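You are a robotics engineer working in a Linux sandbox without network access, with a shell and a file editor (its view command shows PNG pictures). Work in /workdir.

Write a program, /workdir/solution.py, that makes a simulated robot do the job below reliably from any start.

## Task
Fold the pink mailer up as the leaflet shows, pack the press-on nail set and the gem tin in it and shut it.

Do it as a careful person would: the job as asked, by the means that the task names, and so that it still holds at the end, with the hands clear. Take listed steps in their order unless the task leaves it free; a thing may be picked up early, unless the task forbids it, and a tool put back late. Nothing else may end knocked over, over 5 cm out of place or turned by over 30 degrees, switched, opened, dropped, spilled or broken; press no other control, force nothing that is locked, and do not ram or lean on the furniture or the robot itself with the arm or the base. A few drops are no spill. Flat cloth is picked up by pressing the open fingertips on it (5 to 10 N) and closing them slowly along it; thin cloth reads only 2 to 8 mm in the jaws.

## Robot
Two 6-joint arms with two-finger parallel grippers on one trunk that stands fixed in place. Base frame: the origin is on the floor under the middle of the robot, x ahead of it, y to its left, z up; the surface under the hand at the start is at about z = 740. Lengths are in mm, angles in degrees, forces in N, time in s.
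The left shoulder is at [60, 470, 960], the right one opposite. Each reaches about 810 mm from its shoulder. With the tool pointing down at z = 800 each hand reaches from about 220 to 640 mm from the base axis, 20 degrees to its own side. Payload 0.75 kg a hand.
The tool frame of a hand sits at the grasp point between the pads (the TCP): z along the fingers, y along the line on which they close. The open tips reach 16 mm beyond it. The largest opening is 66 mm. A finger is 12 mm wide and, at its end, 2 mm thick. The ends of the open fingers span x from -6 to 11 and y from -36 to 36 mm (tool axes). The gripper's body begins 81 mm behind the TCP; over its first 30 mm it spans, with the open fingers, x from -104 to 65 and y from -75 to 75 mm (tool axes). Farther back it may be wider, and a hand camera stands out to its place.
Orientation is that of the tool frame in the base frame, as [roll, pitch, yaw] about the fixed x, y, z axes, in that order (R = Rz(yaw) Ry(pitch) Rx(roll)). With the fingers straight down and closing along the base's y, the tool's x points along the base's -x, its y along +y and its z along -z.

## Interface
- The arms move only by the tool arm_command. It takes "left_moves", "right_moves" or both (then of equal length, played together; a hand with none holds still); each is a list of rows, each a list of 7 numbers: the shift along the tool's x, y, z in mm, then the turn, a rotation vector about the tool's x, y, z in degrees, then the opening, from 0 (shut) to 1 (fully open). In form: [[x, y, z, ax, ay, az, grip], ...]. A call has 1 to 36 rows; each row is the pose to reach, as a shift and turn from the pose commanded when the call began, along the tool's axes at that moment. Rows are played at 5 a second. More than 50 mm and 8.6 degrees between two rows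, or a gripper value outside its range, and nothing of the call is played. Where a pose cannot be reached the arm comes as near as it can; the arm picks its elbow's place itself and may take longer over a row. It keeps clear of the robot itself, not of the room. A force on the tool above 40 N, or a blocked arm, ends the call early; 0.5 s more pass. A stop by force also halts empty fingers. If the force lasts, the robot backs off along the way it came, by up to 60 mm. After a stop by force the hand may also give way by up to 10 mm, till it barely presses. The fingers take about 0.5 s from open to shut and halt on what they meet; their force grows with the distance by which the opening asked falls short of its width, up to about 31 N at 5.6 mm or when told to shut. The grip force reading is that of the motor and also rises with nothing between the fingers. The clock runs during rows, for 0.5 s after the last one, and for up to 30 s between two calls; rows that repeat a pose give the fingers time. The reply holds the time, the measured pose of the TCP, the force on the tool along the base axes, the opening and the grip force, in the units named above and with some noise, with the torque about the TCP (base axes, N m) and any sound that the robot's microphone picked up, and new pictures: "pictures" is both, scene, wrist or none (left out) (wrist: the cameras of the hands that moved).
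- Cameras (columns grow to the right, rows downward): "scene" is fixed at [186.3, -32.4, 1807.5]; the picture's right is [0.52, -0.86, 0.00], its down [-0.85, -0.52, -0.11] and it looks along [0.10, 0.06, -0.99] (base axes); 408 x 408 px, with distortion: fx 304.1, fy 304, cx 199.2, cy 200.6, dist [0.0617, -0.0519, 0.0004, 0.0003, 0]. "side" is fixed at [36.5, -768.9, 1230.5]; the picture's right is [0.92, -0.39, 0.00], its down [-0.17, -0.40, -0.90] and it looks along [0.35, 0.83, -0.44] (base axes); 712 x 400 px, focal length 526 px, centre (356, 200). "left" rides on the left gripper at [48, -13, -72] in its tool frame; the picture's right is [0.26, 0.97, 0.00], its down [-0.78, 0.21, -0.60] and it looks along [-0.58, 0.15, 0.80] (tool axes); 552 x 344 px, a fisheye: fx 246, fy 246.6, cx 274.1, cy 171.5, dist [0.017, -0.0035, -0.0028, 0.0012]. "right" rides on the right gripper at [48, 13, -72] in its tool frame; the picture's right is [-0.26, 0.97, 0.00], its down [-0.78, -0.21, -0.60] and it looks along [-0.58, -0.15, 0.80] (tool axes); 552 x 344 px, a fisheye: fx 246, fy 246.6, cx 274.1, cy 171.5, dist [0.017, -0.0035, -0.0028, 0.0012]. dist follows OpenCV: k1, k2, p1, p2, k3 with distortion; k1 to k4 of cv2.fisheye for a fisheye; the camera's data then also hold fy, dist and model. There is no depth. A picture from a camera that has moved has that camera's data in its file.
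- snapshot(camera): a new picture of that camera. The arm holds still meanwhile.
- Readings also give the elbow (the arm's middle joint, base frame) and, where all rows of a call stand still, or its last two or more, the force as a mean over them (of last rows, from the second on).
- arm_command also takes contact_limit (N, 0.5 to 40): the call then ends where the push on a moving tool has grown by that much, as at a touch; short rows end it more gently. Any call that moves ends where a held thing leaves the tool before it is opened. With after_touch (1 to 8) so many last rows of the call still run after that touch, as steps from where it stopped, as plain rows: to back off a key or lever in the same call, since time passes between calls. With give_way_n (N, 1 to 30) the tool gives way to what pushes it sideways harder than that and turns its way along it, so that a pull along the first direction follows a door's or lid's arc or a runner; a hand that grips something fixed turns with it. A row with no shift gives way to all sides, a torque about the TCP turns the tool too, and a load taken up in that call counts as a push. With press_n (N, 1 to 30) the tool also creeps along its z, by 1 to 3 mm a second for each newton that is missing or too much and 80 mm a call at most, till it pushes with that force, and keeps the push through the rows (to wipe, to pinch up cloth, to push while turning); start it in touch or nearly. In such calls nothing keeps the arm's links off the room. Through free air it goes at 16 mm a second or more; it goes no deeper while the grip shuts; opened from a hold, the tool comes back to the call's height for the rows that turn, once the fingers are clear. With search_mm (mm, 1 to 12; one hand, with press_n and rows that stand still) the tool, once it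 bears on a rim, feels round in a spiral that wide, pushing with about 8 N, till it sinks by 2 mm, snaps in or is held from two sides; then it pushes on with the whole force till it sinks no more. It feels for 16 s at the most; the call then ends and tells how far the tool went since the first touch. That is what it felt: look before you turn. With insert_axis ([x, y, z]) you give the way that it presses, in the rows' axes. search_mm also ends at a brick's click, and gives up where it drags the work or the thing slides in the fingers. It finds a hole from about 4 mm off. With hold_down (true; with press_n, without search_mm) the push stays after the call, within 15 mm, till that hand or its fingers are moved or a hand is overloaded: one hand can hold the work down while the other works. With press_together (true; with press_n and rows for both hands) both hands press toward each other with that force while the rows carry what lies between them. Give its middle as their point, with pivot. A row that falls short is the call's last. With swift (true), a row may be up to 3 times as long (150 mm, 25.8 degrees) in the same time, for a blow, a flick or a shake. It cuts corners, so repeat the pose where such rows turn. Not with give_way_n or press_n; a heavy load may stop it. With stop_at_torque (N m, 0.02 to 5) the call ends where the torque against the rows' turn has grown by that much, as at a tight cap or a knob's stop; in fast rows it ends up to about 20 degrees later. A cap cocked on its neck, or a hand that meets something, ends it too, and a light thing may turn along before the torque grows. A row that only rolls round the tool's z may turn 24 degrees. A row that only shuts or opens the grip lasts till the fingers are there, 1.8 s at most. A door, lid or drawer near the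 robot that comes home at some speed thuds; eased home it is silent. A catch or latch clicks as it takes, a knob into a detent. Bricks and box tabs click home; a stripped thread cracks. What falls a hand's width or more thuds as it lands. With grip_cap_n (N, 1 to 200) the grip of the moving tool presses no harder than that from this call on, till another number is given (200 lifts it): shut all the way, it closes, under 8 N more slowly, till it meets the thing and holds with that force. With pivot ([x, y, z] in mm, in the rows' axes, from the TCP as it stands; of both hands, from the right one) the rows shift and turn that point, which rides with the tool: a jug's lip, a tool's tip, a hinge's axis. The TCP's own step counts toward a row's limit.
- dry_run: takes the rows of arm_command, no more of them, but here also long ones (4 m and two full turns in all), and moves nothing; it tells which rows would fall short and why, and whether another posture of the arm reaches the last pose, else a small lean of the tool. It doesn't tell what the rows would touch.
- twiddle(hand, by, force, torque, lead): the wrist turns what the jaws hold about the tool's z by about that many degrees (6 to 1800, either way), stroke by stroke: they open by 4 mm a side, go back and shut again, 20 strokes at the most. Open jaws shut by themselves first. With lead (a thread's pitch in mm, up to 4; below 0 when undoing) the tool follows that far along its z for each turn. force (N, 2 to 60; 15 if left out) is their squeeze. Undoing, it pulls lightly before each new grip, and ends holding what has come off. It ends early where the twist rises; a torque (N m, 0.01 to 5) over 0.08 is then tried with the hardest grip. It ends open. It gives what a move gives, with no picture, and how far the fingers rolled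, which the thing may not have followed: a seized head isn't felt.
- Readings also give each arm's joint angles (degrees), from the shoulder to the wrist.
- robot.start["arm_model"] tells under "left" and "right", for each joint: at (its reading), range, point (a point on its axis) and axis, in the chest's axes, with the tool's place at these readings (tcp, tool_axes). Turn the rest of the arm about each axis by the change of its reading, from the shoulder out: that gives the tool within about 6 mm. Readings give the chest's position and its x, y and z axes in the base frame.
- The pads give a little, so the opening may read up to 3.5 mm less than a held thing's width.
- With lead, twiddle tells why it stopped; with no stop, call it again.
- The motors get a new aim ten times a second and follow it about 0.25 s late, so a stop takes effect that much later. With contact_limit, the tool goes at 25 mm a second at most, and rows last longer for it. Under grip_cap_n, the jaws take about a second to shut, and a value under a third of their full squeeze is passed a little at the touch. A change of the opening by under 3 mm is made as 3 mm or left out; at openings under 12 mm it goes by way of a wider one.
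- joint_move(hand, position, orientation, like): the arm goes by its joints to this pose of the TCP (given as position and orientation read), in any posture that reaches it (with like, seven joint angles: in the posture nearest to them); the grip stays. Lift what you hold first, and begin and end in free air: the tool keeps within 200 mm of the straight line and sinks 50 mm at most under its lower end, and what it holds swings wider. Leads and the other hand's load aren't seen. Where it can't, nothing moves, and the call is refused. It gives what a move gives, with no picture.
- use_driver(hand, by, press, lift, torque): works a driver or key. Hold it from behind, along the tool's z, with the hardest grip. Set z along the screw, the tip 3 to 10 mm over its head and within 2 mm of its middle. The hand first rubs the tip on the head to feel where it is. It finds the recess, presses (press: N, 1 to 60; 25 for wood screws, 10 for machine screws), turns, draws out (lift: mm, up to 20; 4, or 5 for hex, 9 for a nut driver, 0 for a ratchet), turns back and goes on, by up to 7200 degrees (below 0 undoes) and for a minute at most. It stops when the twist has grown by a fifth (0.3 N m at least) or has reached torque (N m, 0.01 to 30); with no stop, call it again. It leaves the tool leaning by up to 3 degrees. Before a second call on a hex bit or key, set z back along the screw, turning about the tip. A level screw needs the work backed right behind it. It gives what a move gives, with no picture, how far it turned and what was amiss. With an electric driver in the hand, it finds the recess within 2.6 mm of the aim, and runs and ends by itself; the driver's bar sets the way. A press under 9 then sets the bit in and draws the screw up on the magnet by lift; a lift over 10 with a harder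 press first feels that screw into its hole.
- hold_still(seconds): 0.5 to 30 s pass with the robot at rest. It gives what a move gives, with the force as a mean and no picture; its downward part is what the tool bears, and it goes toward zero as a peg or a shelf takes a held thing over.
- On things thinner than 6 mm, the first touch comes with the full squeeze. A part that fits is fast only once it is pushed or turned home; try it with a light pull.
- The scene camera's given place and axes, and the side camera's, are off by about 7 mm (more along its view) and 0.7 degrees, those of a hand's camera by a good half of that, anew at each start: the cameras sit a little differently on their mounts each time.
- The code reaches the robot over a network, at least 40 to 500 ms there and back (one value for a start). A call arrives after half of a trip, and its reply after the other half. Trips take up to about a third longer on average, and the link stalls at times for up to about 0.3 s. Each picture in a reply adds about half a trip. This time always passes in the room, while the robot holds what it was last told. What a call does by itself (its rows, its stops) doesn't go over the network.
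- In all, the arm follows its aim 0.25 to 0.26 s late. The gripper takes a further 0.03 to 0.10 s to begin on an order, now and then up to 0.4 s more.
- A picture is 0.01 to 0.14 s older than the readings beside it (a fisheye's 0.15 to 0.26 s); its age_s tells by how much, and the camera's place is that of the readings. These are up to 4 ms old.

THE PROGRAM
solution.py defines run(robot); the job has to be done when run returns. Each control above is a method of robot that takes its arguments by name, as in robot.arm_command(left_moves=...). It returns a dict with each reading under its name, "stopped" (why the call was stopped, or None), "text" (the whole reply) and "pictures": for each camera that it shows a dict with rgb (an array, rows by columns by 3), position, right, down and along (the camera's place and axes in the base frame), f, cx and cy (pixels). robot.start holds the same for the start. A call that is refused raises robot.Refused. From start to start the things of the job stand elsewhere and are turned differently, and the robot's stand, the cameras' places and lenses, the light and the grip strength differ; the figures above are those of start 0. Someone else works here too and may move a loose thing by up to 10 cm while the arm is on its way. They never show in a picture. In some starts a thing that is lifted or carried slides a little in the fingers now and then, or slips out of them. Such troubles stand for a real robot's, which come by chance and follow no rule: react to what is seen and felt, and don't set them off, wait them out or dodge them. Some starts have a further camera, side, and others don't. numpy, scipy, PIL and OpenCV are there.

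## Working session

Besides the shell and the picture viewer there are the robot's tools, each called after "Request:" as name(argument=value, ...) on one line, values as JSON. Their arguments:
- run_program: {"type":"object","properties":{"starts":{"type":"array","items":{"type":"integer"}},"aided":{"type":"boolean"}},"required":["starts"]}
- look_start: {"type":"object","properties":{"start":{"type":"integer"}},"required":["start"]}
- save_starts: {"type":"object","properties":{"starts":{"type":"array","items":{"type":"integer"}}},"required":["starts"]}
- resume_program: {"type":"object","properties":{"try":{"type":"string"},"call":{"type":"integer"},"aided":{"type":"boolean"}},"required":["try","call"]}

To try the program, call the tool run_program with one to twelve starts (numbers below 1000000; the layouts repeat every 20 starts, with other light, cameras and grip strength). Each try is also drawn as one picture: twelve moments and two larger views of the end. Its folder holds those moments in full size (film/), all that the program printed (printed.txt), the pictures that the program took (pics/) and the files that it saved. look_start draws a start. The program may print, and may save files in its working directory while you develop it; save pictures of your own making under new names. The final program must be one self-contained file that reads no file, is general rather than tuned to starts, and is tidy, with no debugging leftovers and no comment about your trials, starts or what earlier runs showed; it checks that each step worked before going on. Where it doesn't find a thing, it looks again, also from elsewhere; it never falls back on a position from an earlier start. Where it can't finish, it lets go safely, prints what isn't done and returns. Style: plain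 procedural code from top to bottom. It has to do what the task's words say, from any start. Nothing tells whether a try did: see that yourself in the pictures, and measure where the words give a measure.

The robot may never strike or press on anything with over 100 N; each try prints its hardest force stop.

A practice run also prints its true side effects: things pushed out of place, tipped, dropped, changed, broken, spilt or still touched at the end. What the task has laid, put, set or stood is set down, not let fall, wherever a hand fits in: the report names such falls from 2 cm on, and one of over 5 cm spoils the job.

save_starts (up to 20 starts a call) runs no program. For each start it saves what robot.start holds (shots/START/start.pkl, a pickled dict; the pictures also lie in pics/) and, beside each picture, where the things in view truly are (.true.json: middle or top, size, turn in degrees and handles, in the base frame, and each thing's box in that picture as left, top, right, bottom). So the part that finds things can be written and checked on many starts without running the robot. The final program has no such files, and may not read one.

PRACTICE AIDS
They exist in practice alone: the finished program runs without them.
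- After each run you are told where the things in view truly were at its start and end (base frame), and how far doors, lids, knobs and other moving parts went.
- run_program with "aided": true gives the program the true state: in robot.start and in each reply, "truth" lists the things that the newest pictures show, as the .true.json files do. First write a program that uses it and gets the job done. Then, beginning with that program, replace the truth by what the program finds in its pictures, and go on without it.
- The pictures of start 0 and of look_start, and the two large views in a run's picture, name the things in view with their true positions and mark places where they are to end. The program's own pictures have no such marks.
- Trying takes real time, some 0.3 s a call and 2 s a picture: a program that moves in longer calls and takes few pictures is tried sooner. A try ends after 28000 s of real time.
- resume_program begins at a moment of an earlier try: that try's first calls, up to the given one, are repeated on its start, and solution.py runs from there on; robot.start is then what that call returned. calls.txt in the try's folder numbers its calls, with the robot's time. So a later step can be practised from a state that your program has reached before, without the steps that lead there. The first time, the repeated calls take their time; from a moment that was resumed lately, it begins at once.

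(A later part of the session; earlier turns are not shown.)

```bash
cd /workdir && cat src/b_see.py src/d_prep.py
```

```text
# ---------------------------------------------------------------- seeing

PLAY = {'scene': V(0.03, 0.03, 0.03, 0.3, 0.3, 0.3), 'left': V(0.2, 0.2, 0.2, 0.7, 0.7, 0.7),
        'right': V(0.2, 0.2, 0.2, 0.7, 0.7, 0.7)}


def given_pose(picture):
    axes = np.c_[picture['right'], picture['down'], picture['along']]
    return Rotation.from_matrix(axes).as_matrix(), V(*picture['position'])


def camera_pose(view, fit, nudge=np.zeros(6)):
    camera = view['camera']
    R, t = view['given']
    if camera in HANDS:
        p, tool = true_pose(camera, view['joints'], fit)
        R, t = tool @ S['mount'][camera][0], p + tool @ S['mount'][camera][1]
    e = errors(fit, camera)[:6] + nudge
    return R @ turn(e[:3]), t + R @ e[3:]


def project(view, pose, points):
    x, y, z = ((points - pose[1]) @ pose[0]).T
    if view.get('model') == 'fisheye':
        r = np.hypot(x, y) + 1e-9
        angle = np.minimum(np.arctan2(r, z), 1.7)
        scale = angle * np.polyval([*view['dist'][::-1], 1], angle ** 2) / r
        u, v = x * scale, y * scale
    else:
        k1, k2, p1, p2, k3 = view.get('dist', np.zeros(5))
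        x, y = x / z, y / z
        r2 = x * x + y * y
        scale = np.polyval([k3, k2, k1, 1], np.minimum(r2, 1.5))
        u, v = x * scale + 2 * p1 * x * y + p2 * (r2 + 2 * x * x), y * scale + p1 * (r2 + 2 * y * y) + 2 * p2 * x * y
    return np.c_[view['f'] * u + view['cx'], view.get('fy', view['f']) * v + view['cy']]


def from_above(view, image, middle, half, pitch, z=TABLE):
    """The image laid on the level plane at z, rows along x and columns along y, and the places of its cells."""
    steps = np.arange(-(half // pitch), half // pitch + 1) * pitch
    places = np.stack(np.meshgrid(middle[0] + steps, middle[1] + steps, [z], indexing='ij'), -1)[:, :, 0]
    pixels = project(view, camera_pose(view, S['fit']), places.reshape(-1, 3)).reshape(len(steps), -1, 2)
    return cv2.remap(image.astype(np.float32), pixels.astype(np.float32), None, cv2.INTER_LINEAR), places[..., :2]


def make_view(camera, picture):
    """A picture with its colours told relative to the table's. Pink runs from -1 (table) to 1; 0 is neither."""
    view = dict(picture, camera=camera, given=given_pose(picture))
    if camera in HANDS:
        R = view['given'][0] @ S['mount'][camera][0].T
        view['joints'] = joints(camera, view['given'][1] - R @ S['mount'][camera][1], R)
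    r, g, b = cv2.split(cv2.GaussianBlur(picture['rgb'].astype(np.float32), (0, 0), 0.6) + 4)
    colour = np.dstack([np.log(r / g), np.log(b / g), np.maximum(r, g)])
    top = from_above(view, colour, (440, 0), 420, 10)[0][20:-20].reshape(-1, 3)
    top = top[top[:, 2] > 0.5 * np.percentile(top[:, 2], 95)]
    wood = np.median(top[top[:, 1] <= np.percentile(top[:, 1], 10) + 0.08], 0)
    red, blue, light = colour[..., 0] - wood[0], colour[..., 1] - wood[1], colour[..., 2] / wood[2]
    grey = red - 0.29 * blue < -0.11
    pink = np.clip((blue + 0.7 * red) / 0.23 - 1, -1, 1) * (~grey & (light > 0.3))
    return dict(view, pink=pink, white=grey & (light > 0.6), red=red, blue=blue, light=light)


def take(camera):
    return make_view(camera, S['robot'].snapshot(camera=camera)['pictures'][camera])


def cover(view, pose, points):
    """For each pixel the number, from 1 on, of the panel that it shows, given the mailer's edge points."""
    labels = np.zeros(view['pink'].shape, np.uint8)
    corners = np.round(project(view, pose, points) * 16).astype(np.int32)
    nearness = 2 * points[:, 2] - np.linalg.norm(points - pose[1], axis=1)
    for number in np.argsort(np.bincount(EDGE_PANEL, nearness) / np.bincount(EDGE_PANEL)):
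        cv2.fillPoly(labels, [corners[EDGE_PANEL == number]], int(number) + 1, shift=4)
    return labels


def covered(view, fit):
    return cover(view, camera_pose(view, fit), outline(fit)[0])


def pink_edges(view, fit, nudge, reach):
    """The edge points on the mailer's silhouette where pink ends within reach: that pixel and the way out there."""
    pose = camera_pose(view, fit, nudge)
    points, out, normal = outline(fit)
    pixels = project(view, pose, points)
    way = (project(view, pose, points + np.cross(normal, out)) - pixels)[:, ::-1] * (1, -1)
    way /= np.linalg.norm(way, axis=1, keepdims=True) + 1e-9
    way *= np.sign(np.sum(way * (project(view, pose, points + out) - pixels), 1, keepdims=True))

    def along(image, offsets):
        places = pixels[:, None] + way[:, None] * offsets[:, None]
        return map_coordinates(image, [places[..., 1], places[..., 0]], order=1)

    mask = along((cover(view, pose, points) > 0).astype(np.float32), V(-2.5, 2.5, 5))
    rim = EDGE_STRAIGHT & (mask[:, 0] > 0.5) & (mask[:, 1:].max(1) < 0.5)
    offsets = np.arange(-reach, reach + 0.1, 0.5)
    profile = along(view['pink'], np.arange(-reach - 3, reach + 3.1, 0.5))
    drop = np.lib.stride_tricks.sliding_window_view(profile, 13, 1) @ np.sign(6 - np.arange(13)) / 6
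    best = (drop - 0.4 * abs(offsets) / reach).argmax(1)
    peak = drop[np.arange(len(drop)), best]
    weight = np.clip(drop - 0.75 * peak[:, None], 0, None) * (abs(offsets - offsets[best, None]) < 3) + 1e-12
    found = np.flatnonzero(rim & (peak > 1.15))
    shift = weight @ offsets / weight.sum(1)

    # where the card's cut edge is turned away from the camera, the nearer face bounds the pink
    sight = pose[1] - points
    face = 1.5 * normal * (np.sign(np.sum(sight * normal, 1)) * (np.sum(sight * out, 1) < 0))[:, None]
    shift -= np.sum(way * (project(view, pose, points + face) - pixels), 1)
    return found, (pixels + way * shift[:, None])[found], way[found]


def refine(views, names, spread, reaches):
    """Changes the named values, whose covariance is spread, till the mailer's silhouette lies on the pink edges.

    Gives the new fit, its covariance and the share of the edges found that it explains."""
    n = len(names)
    prior = block_diag(np.linalg.inv(spread), *[np.diag(PLAY[view['camera']] ** -2) for view in views])
    change = np.zeros(len(prior))

    def changed(d):
        return {**S['fit'], **{name: S['fit'][name] + d[i] for i, name in enumerate(names)}}, d[n:].reshape(-1, 6)

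    def misfit(d):
        fit, nudges = changed(d)
        points = outline(fit)[0]
        return np.concatenate([np.sum((project(view, camera_pose(view, fit, nudge), points[found]) - pixels) * way, 1)
                               for view, nudge, (found, pixels, way) in zip(views, nudges, edges)])

    for reach in reaches:
        fit, nudges = changed(change)
        edges = [pink_edges(view, fit, nudge, reach) for view, nudge in zip(views, nudges)]
        miss = misfit(change)
        slope = np.array([misfit(change + d) - miss for d in 0.01 * np.eye(len(change))]).T / 0.01
        left = miss
        for _ in range(5):
            weight = 0.25 / (max(0.8, reach / 5) ** 2 + left ** 2)
            knowledge = slope.T @ (slope * weight[:, None]) + prior
            step = -np.linalg.solve(knowledge, slope.T @ (weight * miss) + prior @ change)
            left = miss + slope @ step
        change += step
    return changed(change)[0], np.linalg.inv(knowledge)[:n, :n], np.sum(abs(left) < 1.5)


def doubt(views, fit):
    """How much of what the mailer should cover is seen to be bare table."""
    seen = np.concatenate([view['pink'][covered(view, fit) > 0] for view in views])
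    return (np.sum(seen < -0.3) + 1) / (np.sum(abs(seen) > 0.3) + 1)


def search(view):
    """Finds the mailer, folded as it is, anywhere on the table."""
    seen, places = from_above(view, view['pink'], MIDDLE, 560, 4)
    options = []
    for yaw in range(-60, 61, 4) if S['bent'] else range(-180, 180, 4):
        guess = dict(S['fit'], yaw=yaw)
        shape = from_above(view, covered(view, guess) > 0, (guess['x'], guess['y']), 280, 4)[0]
        _, score, _, (column, row) = cv2.minMaxLoc(cv2.matchTemplate(seen, shape, cv2.TM_CCORR))
        options.append((score, *places[row + len(shape) // 2, column + len(shape) // 2], yaw))
    S['fit'].update(zip(('x', 'y', 'yaw'), max(options)[1:]))


def merit(view, fit):
    """How much pink the mailer covers, less how unevenly each panel is shaded."""
    labels = covered(view, fit)
    card = (labels > 0) & (view['pink'] > 0.3)
    panel = labels[card]
    uneven = sum((values - (np.bincount(panel, values) / (np.bincount(panel) + 1e-9))[panel]) ** 2
                 for values in (np.log(view['light'][card]) / 0.12, view['red'][card] / 0.08))
    return view['pink'][labels > 0].sum() - 0.5 * np.sum(uneven / (1 + uneven))


def scan(views, name, expected):
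    """Sets a fold to the angle that fits the pictures best, leaning to the expected one."""
    S['fit'][name] = max([expected, *range(-60 if 'ear' in name else 0, 125, 4)], key=lambda angle: sum(
        merit(view, {**S['fit'], name: angle}) for view in views) - abs(angle - expected))


def measure(views, expected):
    """Updates the mailer's place and folds; expected holds the folds that were worked on. If the pictures don't
    bear that out, the mailer is searched for and all its folds are in question."""
    S['fit'].update(expected)
    S['bent'] += [name for name in expected if name not in S['bent']]
    names = ['x', 'y', 'yaw', *S['bent']]
    spread = np.diag(V(8, 8, 3, *[8 if name in expected else 3 for name in S['bent']]) ** 2)
    before = dict(S['fit'])
    for lost in (False, True, True):
        if lost:
            search(views[0])
        for _ in range(2):
            S['fit'] = refine(views, names[:3], spread[:3, :3], (12, 6))[0]
            for name in S['bent'] if lost else expected:
                scan(views, name, before[name])
            S['fit'] = refine(views, names, spread, (8, 4, 3))[0]
        if doubt(views, S['fit']) < 0.08:
            return True
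    S['fit'] = before
    return False


def find_item(view, item, near, within, top=TABLE + 17):
    """The middle of an item's top and the heading of its long side, or None."""
    pitch = 2 if view['camera'] == 'scene' else 1
    teal = view['blue'] > 0.12 - 0.1 * view['red'] * (item == 'nail set')
    mark = (view['red'] < -0.5) & (view['light'] > 0.08) & (teal == (item == 'gem tin'))
    layers, places = from_above(view, np.dstack([mark, view['white']]), near, within, pitch, top)
    mark = cv2.morphologyEx((layers[..., 0] > 0.5).astype(np.uint8), cv2.MORPH_OPEN, np.ones((4 // pitch,) * 2))
    count, labels = cv2.connectedComponents(cv2.dilate(mark, np.ones((16 // pitch,) * 2)))
    for label in sorted(range(1, count), key=lambda k: mark[labels == k].sum(), reverse=True):
        cells = places[(labels == label) & (mark > 0)]
        values, vectors = np.linalg.eigh(np.cov(cells.T) if len(cells) > 2 else np.eye(2))
        across, along = vectors.T
        ends = np.percentile(cells @ vectors, (1, 99), axis=0)
        width, length = ends[1] - ends[0]
        middle = vectors @ ends.mean(0)
        if item == 'gem tin' and 26 < width and length < 48:
            return middle, 0
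        if item == 'nail set' and 14 < width < 36 and 56 < length < 84:
            offset = (places - middle) @ across
            beside = layers[..., 1] * (abs((places - middle) @ along) < 40) * (abs(offset) < 36)
            return middle + 6 * across * np.sign(np.sum(beside * offset)), np.degrees(np.arctan2(along[1], along[0]))
    return None


# ---------------------------------------------------------------- getting ready

WORKPLACE = V(390, 0, 0)
# where a hand looks at the blank from: x, y on its own side, height, tilt and spin
FIRST_VIEWS = [(400, 210, 140, 10, 90), (420, 150, 130, 20, 135), (460, 110, 130, 25, 160), (300, 110, 130, 25, 0),
               (380, 90, 130, 40, -90)]
CLOSE_VIEWS = [(380, 230, 120, 18, 90), (460, 70, 90, 14, 180), (470, 90, 100, 45, 140), (290, 90, 90, 42, 0),
               (320, 130, 90, 10, 45), (400, 70, 120, 62, -90), (370, 40, 100, 8, -90), (480, 80, 90, 50, -165)]


def begin(robot):
    S.update(robot=robot, reply=robot.start, clicks=0, bent=[], packed={}, adrift=set(), mount={}, told={}, joints={},
             drag={hand: np.zeros(6) for hand in HANDS}, aim={hand: {'gap': 66} for hand in HANDS},
             fit={'x': MIDDLE[0], 'y': 0, 'yaw': 0})
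    scene = [0.5] * 3 + [5] * 3
    arm = [0.3] * 3 + [3] * 3 + [0.5] * 3 + [3] * 3 + [1.2] * 3 + [3] * 3
    S['unknown'] = ['x', 'y', 'yaw', *[('scene', i) for i in range(6)], *itertools.product(HANDS, range(18))]
    S['spread'] = np.diag(V(50, 50, 20, *scene, *arm, *arm) ** 2)
    S['fit'].update({key: 0 for key in itertools.product(('scene', *HANDS), range(18))})
    for hand in HANDS:
        (p, R), (axes, place) = read_pose(hand), given_pose(robot.start['pictures'][hand])
        S['mount'][hand] = R.T @ axes, R.T @ (place - p)
        S['told'][hand] = p, R
        adopt(hand)


def aside(hand):
    return aim_at((400, 400 * SIDE[hand], TABLE + 190), lean(hand, 0, 90), 66)


def stand_aside():
    go({hand: route(hand, aside(hand), 150) for hand in HANDS}, 45, 8.2)


def learn(view):
    """Lets one picture of the flat blank improve the mounting errors of the arms and cameras."""
    fit, spread, explained = refine([view], S['unknown'], S['spread'], (40, 25, 15, 8, 4, 3, 3))
    good = explained > 40 and doubt([view], fit) < 0.05
    if good:
        S['fit'], S['spread'] = fit, spread
    return good


def calibrate(viewpoints):
    """Finds the flat blank and learns from it where the fingertips and the cameras truly are."""
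    S['spread'][:3, :3] += np.diag(V(50, 50, 20) ** 2)
    stand_aside()
    for _ in range(TRIES):
        view = take('scene')
        search(view)
        if learn(view):
            break
    else:
        raise Unfinished('the flat mailer is not to be seen')
    offset = V(*np.clip([S['fit']['x'] - WORKPLACE[0], S['fit']['y']], (-20, -200), (20, 200)), TABLE)
    for hand in HANDS:
        s = SIDE[hand]
        for x, y, z, tilt, spin in viewpoints:
            travel(hand, aim_at(offset * V(1, s * offset[1] > 0, 1) + V(x, s * y, z), lean(hand, tilt, spin), 66), 80)
            learn(take(hand))
        travel(hand, aside(hand), 130)


def choose_workplace():
    """The hand that is to work at the lid, and a pose of the blank that brings the lid within that hand's reach
    and keeps both clear of the leaflet."""
    view = take('scene')
    white, places = from_above(view, view['white'] & (view['light'] > 0.8), (700, 0), 360, 4)
    leaflet = places[cv2.erode((white > 0.5).astype(np.uint8), np.ones((3, 3))) > 0]
    leaflet = leaflet[leaflet[:, 0] > 520]
    options = []
    for x, y, yaw, hand in itertools.product(range(385, 364, -5), range(-45, 46, 15), range(-12, 13, 2), HANDS):
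        ahead, beside = ((leaflet - (x, y)) @ Rz(yaw)[:2, :2]).T * [[1], [SIDE[hand]]]
        room = ahead[(beside > -75) & (beside < 250)].min(initial=320) - 263
        reach = np.linalg.norm((V(x, y, 0) + Rz(yaw) @ V(221, 241 * SIDE[hand], 0) - shoulder(hand))[:2])
        cost = np.sum(V((385 - x) / 8, y / 25, yaw / 7, max(0, 20 - room) / 4.5, max(0, reach - 543) / 4) ** 2)
        options.append((cost - room / 500, hand, x, y, yaw))
    _, hand, *pose = min(options)
    return hand, V(*pose)


def drag(pose):
    """Slides the mailer to the pose x, y, yaw, with one hand's fingertips on the flat card at each side."""
    def tips(hand, point, u, z, push=0):
        x, y, yaw = now + (pose - now) * u
        return aim_at(V(x, y, TABLE + z) + Rz(yaw) @ V(point[0], point[1] * SIDE[hand], 0), lean(hand, 35, 0, 75), 0,
                      (0, 0, -push))

    def handiest(hand):
        flat = [(0, 175)] + [(-78, 108), (78, 108), (155, 100)] * (not S['bent'])
        return min(flat, key=lambda point: max(abs(tips(hand, point, u, 0)['p'][0] - 385) for u in (0, 1)))

    def slide(hand, point):
        level = tip_height(hand)
        way = tips(hand, point, 1, 0)['p'] - tips(hand, point, 0, 0)['p']
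        rubbing = V(0, 0, -8) + 5.5 * way / max(8, np.linalg.norm(way))
        return [dict(tips(hand, point, u, level), force=rubbing, rows=1) for u in np.linspace(0, 1, rows)] \
            + [slowly(tips(hand, point, 1, level, 3), 4), tips(hand, point, 1, 25)]

    for attempt in range(TRIES + 2):
        now = V(fold('x'), fold('y'), fold('yaw'))
        if np.all(abs(pose - now) < V(6, 10, 2) * (1 + attempt / 3)):
            return
        points = {hand: handiest(hand) for hand in HANDS}
        rows = 6 + int(np.linalg.norm((pose - now) * V(1, 1, 3)) / 9)
        go({hand: route(hand, tips(hand, points[hand], 0, 25), 90) for hand in HANDS}, 45, 8.2)
        go({hand: [tips(hand, points[hand], 0, 4), slowly(tips(hand, points[hand], 0, 3, 8), 5)] for hand in HANDS}, 10)
        go({hand: slide(hand, points[hand]) for hand in HANDS}, 10)
        S['fit'].update(zip(('x', 'y', 'yaw'), pose))
        look(*HANDS)
    raise Unfinished('the mailer cannot be brought within reach')


def lay_out():
    """Clears the table's middle, brings the blank there and chooses the hand that works at the lid."""
    calibrate(FIRST_VIEWS)
    S['lid hand'], pose = choose_workplace()
    for item in WIDTH:
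        make_room(item, pose[1])
    look(*HANDS)
    drag(pose)
    calibrate(CLOSE_VIEWS)
```

```bash
cd /workdir && cat src/e_items.py src/g_run.py dev.py lg lg2 mk an.py pv.py; cat x2.py
```

```text
# ---------------------------------------------------------------- the nail set and the gem tin

WIDTH = {'nail set': 54, 'gem tin': 48}
RADIUS = {'nail set': 52, 'gem tin': 24}
AHEAD = {'nail set': 5, 'gem tin': 1}       # how far beyond an item's middle the fingertips take it


def spot(item):
    """Looks for an item on the table, from the scene camera first and then from the hands."""
    stand_aside()
    found = find_item(take('scene'), item, MIDDLE, 560)
    for y, hand in itertools.product((400, 470, 320, 220), HANDS):
        if found:
            break
        travel(hand, dict(aside(hand), p=V(350, y * SIDE[hand], TABLE + 160)), 150)
        found = find_item(take(hand), item, (350, (y - 100) * SIDE[hand]), 260)
    if not found:
        raise Unfinished(f'the {item} is not to be seen')
    return found


def grip_aim(hand, item, place, heading):
    """The grip across an item that the arm reaches with ease, clear of the robot's stand."""
    options = []
    for yaw in heading + np.arange(0, 360, 180 if item == 'nail set' else 15):
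        aim = aim_at(V(*place, TABLE + 5) + Rz(yaw) @ V(AHEAD[item], 0, 0), Rz(yaw) @ Ry(-15) @ lean(hand, 0, 180), 66)
        q = joints_for(hand, aim)
        housing = (aim['p'] + aim['R'] @ V(-108, 0, -125))[0] - 22
        strain = max(0, 190 - housing) + max(0, abs(q[5]) - 160) + max(0, q[2] - 145) + max(0, 25 - q[4])
        options.append((100 * strain + q[5], aim))
    return min(options, key=lambda option: option[0])[1]


def holds(hand, item):
    return abs(S['reply'][hand + '_opening'] + 1 - WIDTH[item]) < 4


def close_on(hand, aim):
    move(hand, [slowly(dict(aim, gap=0), 1), slowly(dict(aim, gap=0), 5)], grip_cap_n=10)


def pick_up(hand, item, found):
    """Takes an item from the table, looking at it again from right above."""
    for _ in range(2 * TRIES):
        aim = grip_aim(hand, item, *found)
        nearby = np.linalg.norm(aim['p'] - S['aim'][hand]['p']) < 120
        travel(hand, shifted(aim, z=45), 50 if nearby else 130)
        again = find_item(take(hand), item, found[0], 150)
        moved = not again or np.linalg.norm(again[0] - found[0]) > 12 or abs((again[1] - found[1] + 90) % 180 - 90) > 12
        found = again or spot(item)
        if moved:
            continue
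        aim = grip_aim(hand, item, *found)
        move(hand, route(hand, shifted(aim, z=25), 25) + [aim], 12)
        if tip_height(hand) < 12:
            close_on(hand, aim)
            if holds(hand, item):
                return
        move(hand, [slowly(aim, 3), shifted(aim, z=45)], 15, grip_cap_n=200)
    raise Unfinished(f'the {item} cannot be picked up')


def let_go(hand):
    aim = dict(S['aim'][hand], gap=66)
    move(hand, [slowly(aim, 4), shifted(aim, z=60)], 20, grip_cap_n=200)


def make_room(item, middle):
    """Sets an item aside if it lies where the flaps and the hands need the table, to both sides of y = middle."""
    for _ in range(TRIES):
        place, heading = spot(item)
        hand = 'left' if place[1] > 0 else 'right'
        if abs(place[1] - middle) - RADIUS[item] > 258:
            return
        pick_up(hand, item, (place, heading))
        aim = S['aim'][hand]
        goal = dict(aim, p=V(np.clip(aim['p'][0], 310, 380), middle + SIDE[hand] * (285 + RADIUS[item]), aim['p'][2]))
        try:
            move(hand, [shifted(aim, z=12), shifted(goal, z=12), goal], 15, carrying=True)
        except Stopped:
            pass
        let_go(hand)
    raise Unfinished(f'the {item} cannot be moved out of the way')


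def in_box(hand, x, y, z, gap=0):
    """The grip on an item over the floor, leaning clear of the lid and the side wall; z is its lowest edge."""
    roll = Rx(10 * SIDE[hand])
    return at(V(x, y, z + 7.7) + roll @ V(0, 0, 5), roll @ Ry(-15) @ lean(hand, 0, 180), gap)


def put_in(hand, item, y):
    """Carries the held item over the side wall and sets it on the floor, the nail set against the back wall."""
    s = SIDE[hand]
    move(hand, [shifted(S['aim'][hand], z=20)], 15, carrying=True)
    travel(hand, in_box(hand, -10, 250 * s, 15), 25, carrying=True)
    look(OTHER[hand])
    move(hand, [in_box(hand, -10, 190 * s, 78), in_box(hand, -5, y, 78), in_box(hand, 6, y, 78)], carrying=True)
    seen = find_item(take(hand), item, S['aim'][hand]['p'], 70, TABLE + tip_height(hand) + 12)
    if not seen or not holds(hand, item):
        raise Stopped('the item slipped')
    x = 6 + np.clip(1 - in_mailer(seen[0])[0], -8, 8)
    snug = x + (7 if item == 'nail set' else 0)
    move(hand, [in_box(hand, x, y, 76), in_box(hand, x, y, 4), in_box(hand, snug, y, 2), in_box(hand, snug, y, -1)], 10,
         carrying=True)
    gap = WIDTH[item] + 7
    move(hand, [slowly(in_box(hand, snug, y, -1, gap), 4), in_box(hand, snug - 2, y, 15, gap),
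                in_box(hand, 4, y, 80, gap), in_box(hand, -5, y, 85, 66)], 15, grip_cap_n=200)


def lies_inside(hand, item):
    """Looks into the mailer from above; gives the item's place on its floor, or None."""
    travel(hand, in_box(hand, -5, 30 * SIDE[hand], 85, 66), 95)
    seen = find_item(take(hand), item, (fold('x'), fold('y')), 110, TABLE + 20)
    move(hand, [shifted(S['aim'][hand], -10, 190 * SIDE[hand], 20)])
    return in_mailer(seen[0]) if seen and np.all(abs(in_mailer(seen[0])) < (45, 75)) else None


def pack(item):
    for _ in attempts(lambda: item in S['packed'], f'the {item} is not in the mailer'):
        found = spot(item)
        hand = 'left' if found[0][1] > 0 else 'right'
        pick_up(hand, item, found)
        put_in(hand, item, 35 * SIDE[hand])
        place = lies_inside(hand, item)
        if place is not None:
            S['packed'][item] = place
        look(*HANDS)


# ---------------------------------------------------------------- the job

def attempts(done, complaint, passable=None):
    """Counts the attempts at a step till done() holds; after the last one, passable() will do."""
    for attempt in range(TRIES):
        if done():
            return
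        yield attempt
    if not (passable or done)():
        raise Unfinished(complaint)


def back_off():
    """Takes both hands away from the work the way that their fingers came."""
    for _ in range(TRIES):
        try:
            opened = {hand: dict(aim, gap=min(66, S['reply'][hand + '_opening'] + 8)) for hand, aim in S['aim'].items()}
            go({hand: [slowly(shifted(aim), 4), backed(aim, 60), shifted(backed(aim, 60), z=40)]
                for hand, aim in opened.items()}, 15, grip_cap_n=200)
            return stand_aside()
        except Stopped:
            pass


def persist(step, *arguments):
    """Does a step; if a move is stopped, backs off, looks at what it has left and starts the step again."""
    for _ in range(TRIES):
        try:
            return step(*arguments)
        except Stopped as stop:
            reason = stop
            back_off()
            look(*HANDS)
    raise Unfinished(f'the hands keep being stopped ({reason})')


def run(robot):
    begin(robot)
    try:
        persist(lay_out)
        lid_hand = S['lid hand']
        persist(start_creases, lid_hand)
        persist(raise_front, OTHER[lid_hand])
        persist(raise_back, lid_hand)
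        persist(drag, WORKPLACE)
        for hand in HANDS:
            persist(fold_ears, hand)
        for hand in HANDS:
            persist(fold_side, hand)
        for item in WIDTH:
            persist(pack, item)
        persist(fold_tuck, 'right')
        for hand in HANDS:
            persist(fold_wing, hand)
        persist(shut, 'right')
        stand_aside()
        print('The mailer is folded, packed and shut.')
    except (Unfinished, Stopped, robot.Refused) as trouble:
        print(f'The job is not finished: {trouble}.')
        back_off()


# ================================================================ development harness
import pickle, copy, glob, traceback, time
np.set_printoptions(precision=1, suppress=True, linewidth=200)
D = {'n': 0, 'log': [], 'T': {}, 'marks': []}
def log(*a):
    with open('log.txt', 'a') as f: print(*a, file=f)
def fm(v, d=0): return '(' + ' '.join('%.*f' % (d, x) for x in v) + ')'
TN = {'front': 'front wall', 'back': 'back wall', 'lid': 'lid', 'tuck': 'tuck flap'}
def tname(n): return 'pink mailer ' + TN.get(n, n.replace('wing', 'lid wing'))
def short(n): return ''.join(w[0] for w in n.split()) + ('i' if 'wing' in n else '')
def state(): return copy.deepcopy({k: v for k, v in S.items() if k not in ('robot', 'reply')})
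class Spy:
    def __init__(s, robot): s.r = robot; s.start = robot.start; s.Refused = robot.Refused
    def __getattr__(s, name):
        def f(**kw):
            r = getattr(s.r, name)(**kw); D['n'] += 1
            for t in r.get('truth') or []: D['T'][t['name']] = t
            D['log'].append((name, dict(n=D['n'], S=state(), kw=kw), r))
            if r.get('stopped'): log(D['n'], 'STOP', r['stopped'][:110])
            for l in r['text'].split('\n'):
                if 'out of reach' in l: log(D['n'], 'SHORT', l[:10], l[58:130]); break
                if 'heard' in l: log(D['n'], l)
            return r
        return f
def truth_line():
    T = D['T']; f = S['fit']; m = T.get('pink mailer')
    if not m: return fm([f['x'], f['y'], f['yaw']]) + ' ' + ' '.join('%s=%.0f' % (short(n), f[n]) for n in S['bent'])
    o = fm([f['x'], f['y'], f['yaw']]) + 'e' + fm([f['x'] - m['centre'][0], f['y'] - m['centre'][1], f['yaw'] - m['yaw'] - 90], 1) + (' TILT%d' % m['tilt'] if m['tilt'] else '')
    for n in PANELS:
        t = T.get(tname(n))
        if t and (abs(t['now'] - f.get(n, 0)) > 3 or n in D.get('show', ())): o += ' %s=%.0f/%.0f' % (short(n), f.get(n, 0), t['now'])
    return o
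def wrap(name, after):
    inner = globals()[name]
    def f(*a, **k):
        r = inner(*a, **k); after(r, *a, **k); return r
    globals()[name] = f
def _measure(r, views, expected):
    D['show'] = list(expected); log(D['n'], 'see' if r else 'LOST', ''.join(v['camera'][0] for v in views), truth_line(), 'd%.2f' % doubt(views, S['fit']))
def _learn(r, view):
    if not r or D.get('verbose'): log(D['n'], 'learn', view['camera'], r)
def _cal(r, *a):
    log(D['n'], 'cal', truth_line(), *[c[0] + fm(errors(S['fit'], c)[:6 if c == 'scene' else 18], 1) for c in ('scene',) + HANDS])
wrap('measure', _measure); wrap('learn', _learn); wrap('calibrate', _cal)
def mark(tag):
    D['marks'].append((tag, D['n'], state())); log(D['n'], '##', tag, 't=%.0f' % S['reply']['time'])
def restore(robot, run, n):
    d = pickle.load(open(glob.glob('/workdir/runs/%s/marks.pkl' % run)[0], 'rb'))
    S.update([m for m in d if m[1] == n][-1][2]); S['robot'] = robot; S['reply'] = robot.start; D['n'] = n
real_run = globals().get('run')
def run(robot):
    spy = Spy(robot); D['log'].append(('start', dict(n=0), robot.start))
    for t in robot.start.get('truth') or []: D['T'][t['name']] = t
    try: (globals().get('main') or real_run)(spy)
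    except Exception: log(traceback.format_exc()[-900:])
    pickle.dump(D['log'], open('log.pkl', 'wb')); pickle.dump(D['marks'], open('marks.pkl', 'wb'))
def _persist(step, *a):
    mark(step.__name__ + ' ' + ' '.join(map(str, a))); return real_persist(step, *a)
real_persist = persist; persist = _persist
def _item(r, view, item, near, within, top=TABLE + 17):
    t = [t for k, t in D['T'].items() if item in k and 'goal' not in k]
    if t: log(D['n'], 'item', view['camera'][0], item[:4], fm(t[0]['centre']), r and 'e' + fm(r[0] - t[0]['centre'][:2], 1) + ('a%.0f' % ((r[1] - t[0]['yaw'] + 90) % 180 - 90) if item == 'nail set' else ''))
wrap('find_item', _item)
_print = print
def print(*a, **k):
    if not k: log('PRINT', *a)
    _print(*a, **k)
def restore_at(robot, run, n):
    l = pickle.load(open('/workdir/runs/%s/log.pkl' % run, 'rb'))
    k = [i for i, e in enumerate(l) if e[1]['n'] == n][0]
    S.update(l[k][1]['S']); 
    if k + 1 < len(l) and l[k][0] == 'snapshot':
        for key in ('fit', 'bent', 'spread'): S[key] = l[k + 1][1]['S'][key]
    S['robot'] = robot; S['reply'] = robot.start; D['n'] = n
def tipnow(h):
    p, R = true_pose(h, joints(h, *read_pose(h)), S['fit']); return p + R @ TIPS
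def tell(tag=''):
    MR, Mt = placing(S['fit'])
    log(D['n'], tag, *['%s%s e%s F%s g%.0f' % (h[0], fm(MR.T @ (tipnow(h) - Mt)), fm(MR.T @ (tipnow(h) - S['aim'][h]['p']), 1), fm(MR.T @ S['reply'][h + '_force']), S['reply'][h + '_opening']) for h in HANDS])
def see(tag='', *cams):
    for c in cams or ('scene',):
        try: S['robot'].snapshot(camera=c)
        except Exception: pass
    T = D['T']; m = T['pink mailer']; MR, Mt = placing(S['fit'])
    o = ' '.join('%s=%.0f' % (short(n), T[tname(n)]['now']) for n in PANELS if tname(n) in T and n != 'floor' and abs(T[tname(n)]['now']) > 1.5)
    log(D['n'], tag, *['%s%s e%s F%s' % (h[0].upper(), fm(MR.T @ (tipnow(h) - Mt)), fm(MR.T @ (tipnow(h) - S['aim'][h]['p'])), fm(MR.T @ S['reply'][h + '_force'])) for h in D.get('hands', HANDS)], '|', o, '|', fm(m['centre']), m['yaw'] + 90, m['tilt'] or '')
real_go = go
def go(plans, *a, **k):
    real_go(plans, *a, **k)
    if D.get('watch'):
        D['hands'] = [h for h in plans][:1]; see('w', 'scene', *D['watch'][1:])
#!/usr/bin/env python3
import sys,glob,re
drop=sys.argv[2] if len(sys.argv)>2 and sys.argv[2] else 'NOTHING'
first=int(sys.argv[3]) if len(sys.argv)>3 else 0
for d in sorted(glob.glob('/workdir/runs/%s*'%(sys.argv[1]+('' if '_' in sys.argv[1] else '_start')))):
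    print('==',d.split('/')[-1]); out=[]; last=None
    for l in open(d+'/log.txt'):
        l=l.rstrip(); l=re.sub(r' s\(.*','',l); l=re.sub(r'\(the readings are from.*|stopped in |\(1 is at the shoulder\)| on the tool passed its limit','',l)
        n=l.split(' ')[0]
        if re.search(drop,l) or (n.isdigit() and int(n)<first) or re.match(r'\s+[~^]+$',l): continue
        k=re.sub(r'[\d.]+','',l)[:52] if 'SHORT' in l else None
        if k and k==last: out[-1][1]+=1; continue
        last=k; out.append([l[:200],1])
    if len(out)>70: out=out[:40]+[['...',1]]+out[-30:]
    for l,n in out: print(l+(' x%d'%n if n>1 else ''))
./lg "$@" | sed 's/ [lr][fb]e=[0-9]* / /g; s/ [lr][fb]e=[0-9]* / /g; s/ [lr][oi]w=[0-9]* / /g;s/ [lr]wt=[0-9]* / /g; s/ [lr][oi]w=[0-9]* / /g' | cut -c1-190
#!/bin/sh
cat src/*.py dev.py $1 > solution.py
import pickle, glob, sys, numpy as np
from tools import *
np.set_printoptions(precision=1, suppress=True, linewidth=200)
src=''.join(open(f).read() for f in sorted(glob.glob('/workdir/src/*.py')))
exec(src)
def L(run,s): return pickle.load(open('/workdir/runs/%03d_start%d/log.pkl'%(run,s),'rb'))
def use(e):
    S.clear(); S.update(e[1]['S']); S['reply']=e[2]
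def tipnow(h,e):
    use(e); p,R=true_pose(h,joints(h,*read_pose(h)),S['fit']); return p+R@TIPS,R
def show(log,a,b,mailer=False):
    for e in log[a:b+1]:
        if e[0]!='arm_command': print(e[1]['n'],e[0]); continue
        r=e[2]; o='%d t%.0f'%(e[1]['n'],r['time'])
        for h in HANDS:
            p,R=tipnow(h,e); A=S['aim'][h]; MR,Mt=placing(S['fit']) if mailer else (np.eye(3),V(0,0,740))
            o+=' |%s%2d aim%s err%s F%s g%.0f'%(h[0],len(e[1]['kw'].get(h+'_moves',[])),np.round(MR.T@(A['p']-Mt)).astype(int),MR.T@(p-A['p']),np.round(MR.T@r[h+'_force']).astype(int),r[h+'_opening'])
        print(o, r['stopped'] or '')
import sys,glob
from tools import *
# pv.py run cam first last cols scale [x0 y0 x1 y1]
run,cam,a,b,cols,scale=sys.argv[1],sys.argv[2],int(sys.argv[3]),int(sys.argv[4]),int(sys.argv[5]),float(sys.argv[6])
d=glob.glob('/workdir/runs/%s*'%run)[0]
l=pickle.load(open(d+'/log.pkl','rb')); ims=[]
for e in l:
    if a<=e[1]['n']<=b:
        for c,p in (e[2].get('pictures') or {}).items():
            if c in cam.split(','):
                im=p['rgb'].copy()
                if len(sys.argv)>7: x0,y0,x1,y1=map(int,sys.argv[7:11]); im=im[y0:y1,x0:x1].copy()
                im=cv2.resize(im,None,fx=scale,fy=scale,interpolation=cv2.INTER_CUBIC if scale>1 else cv2.INTER_AREA)
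                cv2.putText(im,str(e[1]['n']),(3,14),0,0.5,(255,255,0),1); ims.append(im)
sheet(ims,cols,'/workdir/t.png')
def main(robot):
    restore(robot,'077_start11',561); hand='right'; holder='left'
    def lead(lid, tuck, off=0, wider=0, push=0):
        folds = dict(UPRIGHT, lid=lid, tuck=tuck)
        back = Ry(-ramp(lid, (0, 10), (66, 28)))
        across, down, along = back[:, 0], -back[:, 2], frames(folds)['lid'][0][:, 0]
        near, edge = on('tuck', folds, (239, 0, -1 - off))[0], on('lid', folds, (210, 0, 0))[0]
        far = edge + along * ((near - edge) @ down) / (along @ down)
        gap = max((far - near) @ across, (edge - near) @ across) + off
        return at(near + across * gap, back @ lean(hand, ramp(lid, (0, 25), (40, 12)), 90), min(66, gap + wider),
                  (0, 0, -push), (1, 0, 0))
    def press(lid, push):
        p, normal = on('lid', dict(UPRIGHT, lid=lid), (186.7, 0, -1))
        return at(p, Ry(-28) @ lean(hand, 12, 90), 66, normal * push, (1, 0, 0))
    start = lead(0, fold('tuck'), off=8)
    travel(hand, backed(start, 45), 200)
    move(hand, [start], 15)
    D['watch']=(1,'left','right')
    move(hand, [lead(lid, tuck, push=ramp(lid, (0, 2), (5, 5), (20, 1), (60, 1), (70, 3))) for lid, tuck in
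                ((0, 80), (5, 92), (12, 104), (18, 110), (25, 113), (35, 113), (45, 113), (53, 113), (60, 112), (66, 110), (70, 107))], 8)
    move(hand, [slowly(lead(72, 105, wider=12, push=4), 3), slowly(lead(76, 102, wider=30, push=3), 4)],7)
    move(hand, [press(80, 2), press(85,2)], 7)
    move(hand, [press(90, 3)], 7)
    move(hand, [slowly(press(91, 10), 4)], 7); mark('pressed')
    release(hand, 60)
```

```bash
cd /workdir && ./lg 079_start0 '' 244; ./lg 079_start13 '' 252; ./lg 075_start11 '' 290 | head -50
```

```text
== 079_start0
244 see slr (397 -0 1)e(2.1 3.9 0.8) rfe=97/100 rbe=95/100 d0.00
244 ## fold_side left t=672
249 see sl (397 0 1)e(1.3 4.4 0.7) rfe=97/100 rbe=96/100 d0.01
255 see sl (397 0 1)e(1.3 4.4 0.6) f=92/93 rbe=96/100 d0.01
262 see sl (397 0 1)e(1.3 4.4 0.6) b=89/90 l=2/-0 rbe=97/100 d0.01
269 see sl (398 1 1)e(1.5 4.4 0.7) rbe=97/100 d0.01
278 see sl (401 -1 -1)e(1.7 3.2 0.4) low=1/-0 lwt=31/28 liw=0/29 rbe=97/100 d0.01
287 see sl (401 0 -1)e(1.9 4.1 0.4) low=15/15 lwt=36/13 liw=0/29 rbe=97/100 d0.01
296 see sl (401 0 -1)e(1.1 4.4 0.4) low=24/26 lwt=41/17 liw=0/30 rbe=97/100 d0.02
302 see sl (402 1 -1)e(1.2 4.2 0.5) low=23/26 lwt=41/11 liw=0/30 rbe=97/100 d0.01
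313 see sl (401 3 0)e(0.6 4.0 0.3) lfe=98/90 lbe=98/90 low=46/88 lwt=80/34 liw=95/70 rbe=96/100 d0.01
316 STOP row 15 (left hand): the force at 40 N 
332 see slr (403 1 -0)e(0.8 4.4 0.8) l=3/-0 low=38/44 lwt=78/34 liw=94/70 rbe=97/100 d0.01
337 see sl (402 2 -0)e(-0.5 4.0 0.9) l=3/-0 low=37/44 lwt=76/34 liw=94/70 rbe=97/100 d0.02
340 STOP row 16 (left hand): the force at 40 N 
356 see slr (408 -1 -2)e(0.4 3.8 0.8) low=32/41 lwt=75/34 liw=93/70 d0.01
361 see sl (408 -1 -2)e(0.3 4.4 1.0) l=3/-0 low=31/41 lwt=73/34 liw=93/70 d0.03
364 STOP row 16 (left hand): the force at 40 N 
380 see slr (413 -3 -4)e(1.1 3.8 1.0) low=30/40 lwt=72/34 liw=92/70 d0.01
385 see sl (413 -2 -4)e(-0.1 4.6 1.1) l=3/-0 low=31/40 lwt=71/34 liw=92/70 d0.03
388 STOP row 16 (left hand): the force at 40 N 
404 see slr (419 -5 -6)e(0.8 3.9 0.9) l=3/-0 low=30/40 lwt=70/34 liw=91/70 d0.01
PRINT The job is not finished: the hands keep being stopped (row 16 (left hand): the force at 40 N 
== 079_start13
252 see slr (397 -0 1)e(-0.9 0.6 -0.1) lbe=97/100 rbe=95/100 d0.00
252 ## fold_side left t=682
257 see sl (397 -0 1)e(-0.6 0.9 -0.0) lbe=97/100 rbe=97/100 d0.01
263 see sl (398 -0 1)e(-1.0 0.8 -0.1) f=92/93 lbe=97/100 d0.01
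270 see sl (398 -0 1)e(-1.1 0.7 -0.1) b=89/90 l=1/-1 lbe=97/100 d0.01
277 see sl (398 0 1)e(-0.8 1.1 -0.1) lbe=97/100 d0.01
286 see sl (401 -2 -1)e(-0.9 0.8 0.3) lbe=97/100 low=1/-0 lwt=31/26 liw=0/30 d0.01
295 see sl (401 -2 -1)e(-0.8 1.5 0.3) lbe=97/100 low=19/17 lwt=30/11 liw=0/30 d0.01
304 see sl (401 -2 -1)e(-0.8 0.3 0.3) lbe=97/100 low=28/27 lwt=34/15 liw=0/31 d0.01
310 see sl (402 -1 -1)e(-0.7 -0.1 0.4) lbe=97/100 lwt=34/9 liw=0/31 d0.01
321 see sl (401 0 0)e(-1.7 0.2 0.3) lfe=98/90 lbe=97/90 low=48/52 lwt=82/34 liw=94/71 d0.01
324 STOP row 15 (left hand): the force at 40 N 
340 see slr (405 -3 -1)e(-1.2 0.4 -0.1) lbe=97/100 low=40/44 lwt=82/34 liw=94/71 d0.01
345 see sl (405 -2 -1)e(-1.1 0.6 0.1) lbe=97/100 low=39/44 lwt=81/34 liw=94/71 d0.01
348 STOP row 16 (left hand): the force at 40 N 
364 see slr (410 -5 -4)e(-1.5 0.3 0.2) lbe=97/100 low=36/41 lwt=79/34 liw=93/71 d0.01
369 see sl (410 -5 -4)e(-1.7 -0.0 0.3) lbe=97/100 low=34/41 lwt=78/34 liw=93/71 d0.02
372 STOP row 16 (left hand): the force at 40 N 
388 see slr (417 -8 -6)e(-1.1 0.2 0.6) low=35/40 lwt=77/34 liw=93/71 d0.01
393 see sl (416 -8 -6)e(-1.5 0.1 0.7) l=2/-1 low=34/40 lwt=75/34 liw=92/71 d0.02
396 STOP row 16 (left hand): the force at 40 N 
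412 see slr (422 -11 -9)e(-1.9 0.1 0.0) lbe=97/100 low=34/40 lwt=73/34 liw=92/71 d0.01
PRINT The job is not finished: the hands keep being stopped (row 16 (left hand): the force at 40 N 
== 075_start11
306 see sr (402 -4 -1)e(-1.2 1.3 0.7) b=92/93 l=2/0 lfe=96/92 rbe=93/100 d0.00
312 see sr (401 -4 -1)e(-2.3 1.1 -0.0) f=92/91 l=3/0 lfe=96/92 rbe=93/100 d0.00
319 see sr (401 -4 -1)e(-2.3 1.4 0.0) b=88/90 l=3/0 lfe=96/92 rbe=93/100 d0.00
320 ## side t=848
325 see sl (401 -3 -1)e(-2.1 2.1 -0.0) lfe=96/92 rbe=93/100 d0.02
334 see sl (401 -3 -1)e(-1.9 1.7 -0.1) lfe=96/92 low=3/1 lwt=-4/-0 rbe=93/100 d0.01
343 see sl (401 -3 -1)e(-2.9 1.6 -0.1) lfe=96/92 low=2/0 lwt=4/2 liw=0/6 rbe=93/100 d0.01
352 see sl (401 -3 -1)e(-3.0 2.1 -0.1) lfe=96/92 low=37/73 lwt=10/13 liw=0/9 rbe=93/100 d0.02
356 see sl (402 -2 -1)e(-2.3 3.4 0.1) lfe=96/92 low=37/73 lwt=10/7 liw=0/9 rbe=93/100 d0.02
361 see sl (402 -2 -1)e(-2.3 2.5 0.0) lfe=96/92 low=37/73 lwt=10/7 liw=0/9 rbe=93/100 d0.02
361 ## roll t=948
363 w L(2 206 50) e(2 1 4) F(3 -1 4) | f=91 b=90 lfe=92 lbe=100 low=33 lwt=7 liw=9 rfe=96 rbe=100 | (404 -5 741) -1.0
365 w L(2 98 100) e(2 2 2) F(-5 9 1) | f=91 b=90 lfe=92 lbe=100 low=74 lwt=14 liw=16 rfe=96 rbe=100 | (404 -5 741) -1.0
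367 w L(13 71 18) e(5 -1 8) F(0 -0 7) | f=91 b=91 lfe=93 lbe=96 low=90 lwt=14 liw=48 rfe=96 rbe=100 | (404 -5 741) -1.0
369 w L(11 84 19) e(4 -2 4) F(6 -9 1) | f=91 b=91 lfe=90 lbe=90 low=90 lwt=14 liw=110 rfe=96 rbe=100 | (404 -5 741) -1.0
370 heard: click
371 w L(11 84 17) e(4 -2 7) F(-0 -1 20) | f=91 b=91 lfe=90 lbe=90 low=90 lwt=81 liw=100 rfe=96 rbe=100 | (404 -5 741) -1.0
374 w L(9 87 15) e(2 2 1) F(-4 7 0) | f=91 b=91 lfe=90 lbe=90 low=90 lwt=82 liw=97 rfe=96 rbe=100 | (404 -5 741) -1.0
376 w L(10 196 122) e(3 1 3) F(7 -8 -2) | f=91 b=91 lfe=90 lbe=90 low=90 lwt=82 liw=97 rfe=96 rbe=100 | (404 -5 741) -1.0
379 see sl (402 -3 -1)e(-2.0 2.3 0.0) f=88/91 lfe=96/90 lbe=102/90 low=88/90 lwt=65/82 liw=104/97 rbe=93/100 d0.03
384 see slr (402 -7 -0)e(-2.0 1.2 0.5) lfe=95/90 lbe=101/90 low=88/90 lwt=70/82 liw=96/97 rfe=95/77 rbe=93/99 d0.01
384 ## side t=987
389 see sr (402 -7 -0)e(-2.3 1.4 0.6) l=3/0 lfe=95/90 lbe=101/90 lwt=70/82 rfe=95/77 rbe=93/99 d0.01
398 see sr (402 -5 -0)e(-2.4 1.6 0.6) l=4/0 lfe=95/90 lbe=101/90 lwt=70/82 rfe=95/77 rbe=93/99 row=4/-0 rwt=11/30 riw=0/16 d0.01
407 see sr (401 -5 -0)e(-2.6 1.7 0.7) l=4/0 lfe=95/90 lbe=101/90 lwt=69/82 rfe=95/87 rbe=93/99 row=33/66 rwt=17/22 riw=0/12 d0.01
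411 see sr (402 -6 -1)e(-2.9 1.6 0.5) l=4/0 lfe=95/90 lbe=101/90 lwt=69/82 rfe=95/87 rbe=93/99 row=33/66 rwt=18/22 riw=0/12 d0.01
416 see sr (402 -6 -1)e(-2.8 1.8 0.4) l=4/0 lfe=95/90 lbe=101/90 lwt=69/95 liw=96/84 rfe=95/87 rbe=93/99 row=32/66 rwt=18/12 riw=0/12 d0.01
416 ## roll t=1065
418 w R(-1 -211 39) e(-1 -0 1) F(2 0 3) | f=89 b=91 lfe=90 lbe=90 low=90 lwt=95 liw=84 rfe=87 rbe=99 row=29 rwt=12 riw=12 | (405 -8 742) -1.0
420 w R(-0 -97 99) e(-0 -1 1) F(-6 -8 2) | f=89 b=91 lfe=90 lbe=90 low=90 lwt=95 liw=85 rfe=88 rbe=99 row=71 rwt=20 riw=20 | (405 -8 742) -1.0
422 w R(9 -71 15) e(2 1 5) F(-1 -2 7) | f=89 b=91 lfe=90 lbe=90 low=90 lwt=94 liw=85 rfe=90 rbe=93 row=90 rwt=99 riw=49 | (406 -8 742) -1.0
424 w R(6 -82 16) e(-1 4 1) F(5 8 -0) | f=89 b=91 lfe=90 lbe=90 low=90 lwt=94 liw=85 rfe=90 rbe=90 row=90 rwt=72 riw=108 | (406 -5 742) -1.0
426 w R(6 -82 15) e(-1 4 5) F(-0 1 20) | f=89 b=91 lfe=90 lbe=90 low=90 lwt=94 liw=85 rfe=90 rbe=90 row=90 rwt=75 riw=105 | (406 -5 741) -1.0
427 heard: click
429 w R(4 -86 13) e(-3 -1 -1) F(-4 -6 0) | f=89 b=91 lfe=90 lbe=90 low=90 lwt=94 liw=85 rfe=90 rbe=90 row=90 rwt=80 riw=99 | (406 -5 742) -1.0
431 w R(8 -195 119) e(1 -0 0) F(5 7 -2) | f=89 b=91 lfe=90 lbe=90 low=90 lwt=94 liw=85 rfe=90 rbe=90 row=90 rwt=80 riw=99 | (406 -5 742) -1.0
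434 see sr (403 -4 -1)e(-3.1 0.9 -0.1) lfe=95/90 lbe=101/90 lwt=69/94 liw=96/85 rfe=95/90 row=86/90 rwt=80/80 riw=88/99 d0.01
Traceback (most recent call last):
  File "solution.py", line 1425, in run
    try: (globals().get('main') or real_run)(spy)
  File "solution.py", line 1477, in main
    mark('side'); fold_side('right', True)
  File "solution.py", line 1202, in fold_side
    for attempt in attempts(lambda: S['clicks'] > other_done, f'the {hand} tab does not click home'):
  File "solution.py", line 1319, in attempts
    raise Unfinished(complaint)
<run_path>.Unfinished: the right tab does not click home
```

```bash
cd /workdir && ls runs | tail -20; ls runs/079_start0 runs/079_start0/pics | head -30; cat fk.py | head -60; cat ed.py
```

```text
065_start11
066_start11
067_start11
068_start11
069_start11
070_start5
071_start11
072_start11
073_start11
074_start11
075_start11
076_start11
077_start11
078_start11
079_start0
079_start13
079_start18
079_start2
079_start7
079_start9
runs/079_start0:
calls.txt
film
film.png
log.pkl
log.txt
marks.pkl
pics
printed.txt
solution.py

runs/079_start0/pics:
000_left.json
000_left.png
000_right.json
000_right.png
000_scene.json
000_scene.png
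000_side.json
000_side.png
003_scene.json
003_scene.png
005_left.json
005_left.png
008_left.json
008_left.png
010_left.json
010_left.png
013_left.json
013_left.png
from fake import *
import fake
fake.see=lambda *a:None; fake.dwell=lambda s:None
import sys
def bear(hand,push,top):
    fake.against(hand,[push(a) for a in range(149,159,3)],6,0.5); return 158
fake.bear_down=bear
real=fake.attempts
def att(done,c,passable=None):
    yield 0
fake.attempts=att
fake.drag=lambda p: fake.S['fit'].update(zip(('x','y','yaw'),p))
fake.drag.__name__='drag'
for pose,lh in (((385,0,0),'right'),((375,-30,-8),'right')):
    rec=record(pose,lh); print(pose); W=limits(rec,10); showlim(W)
    if pose[1]==0: print('clear'); showlim(clearance(rec,4))
def sub(f,a,b):
    f='/workdir/src/'+f.replace('.py','')+'.py'; s=open(f).read(); assert s.count(a)==1,(f,s.count(a),a); open(f,'w').write(s.replace(a,b))
def redef(f,name,text):
    import re
    f='/workdir/src/'+f.replace('.py','')+'.py'; s=open(f).read(); a=s.index('def %s('%name)
    m=re.search(r'\n\n\n',s[a:]); b=a+m.start() if m else len(s)
    text=text.strip('\n')
    open(f,'w').write(s[:a]+text+s[b:] if text else s[:a]+s[b+3:])
```

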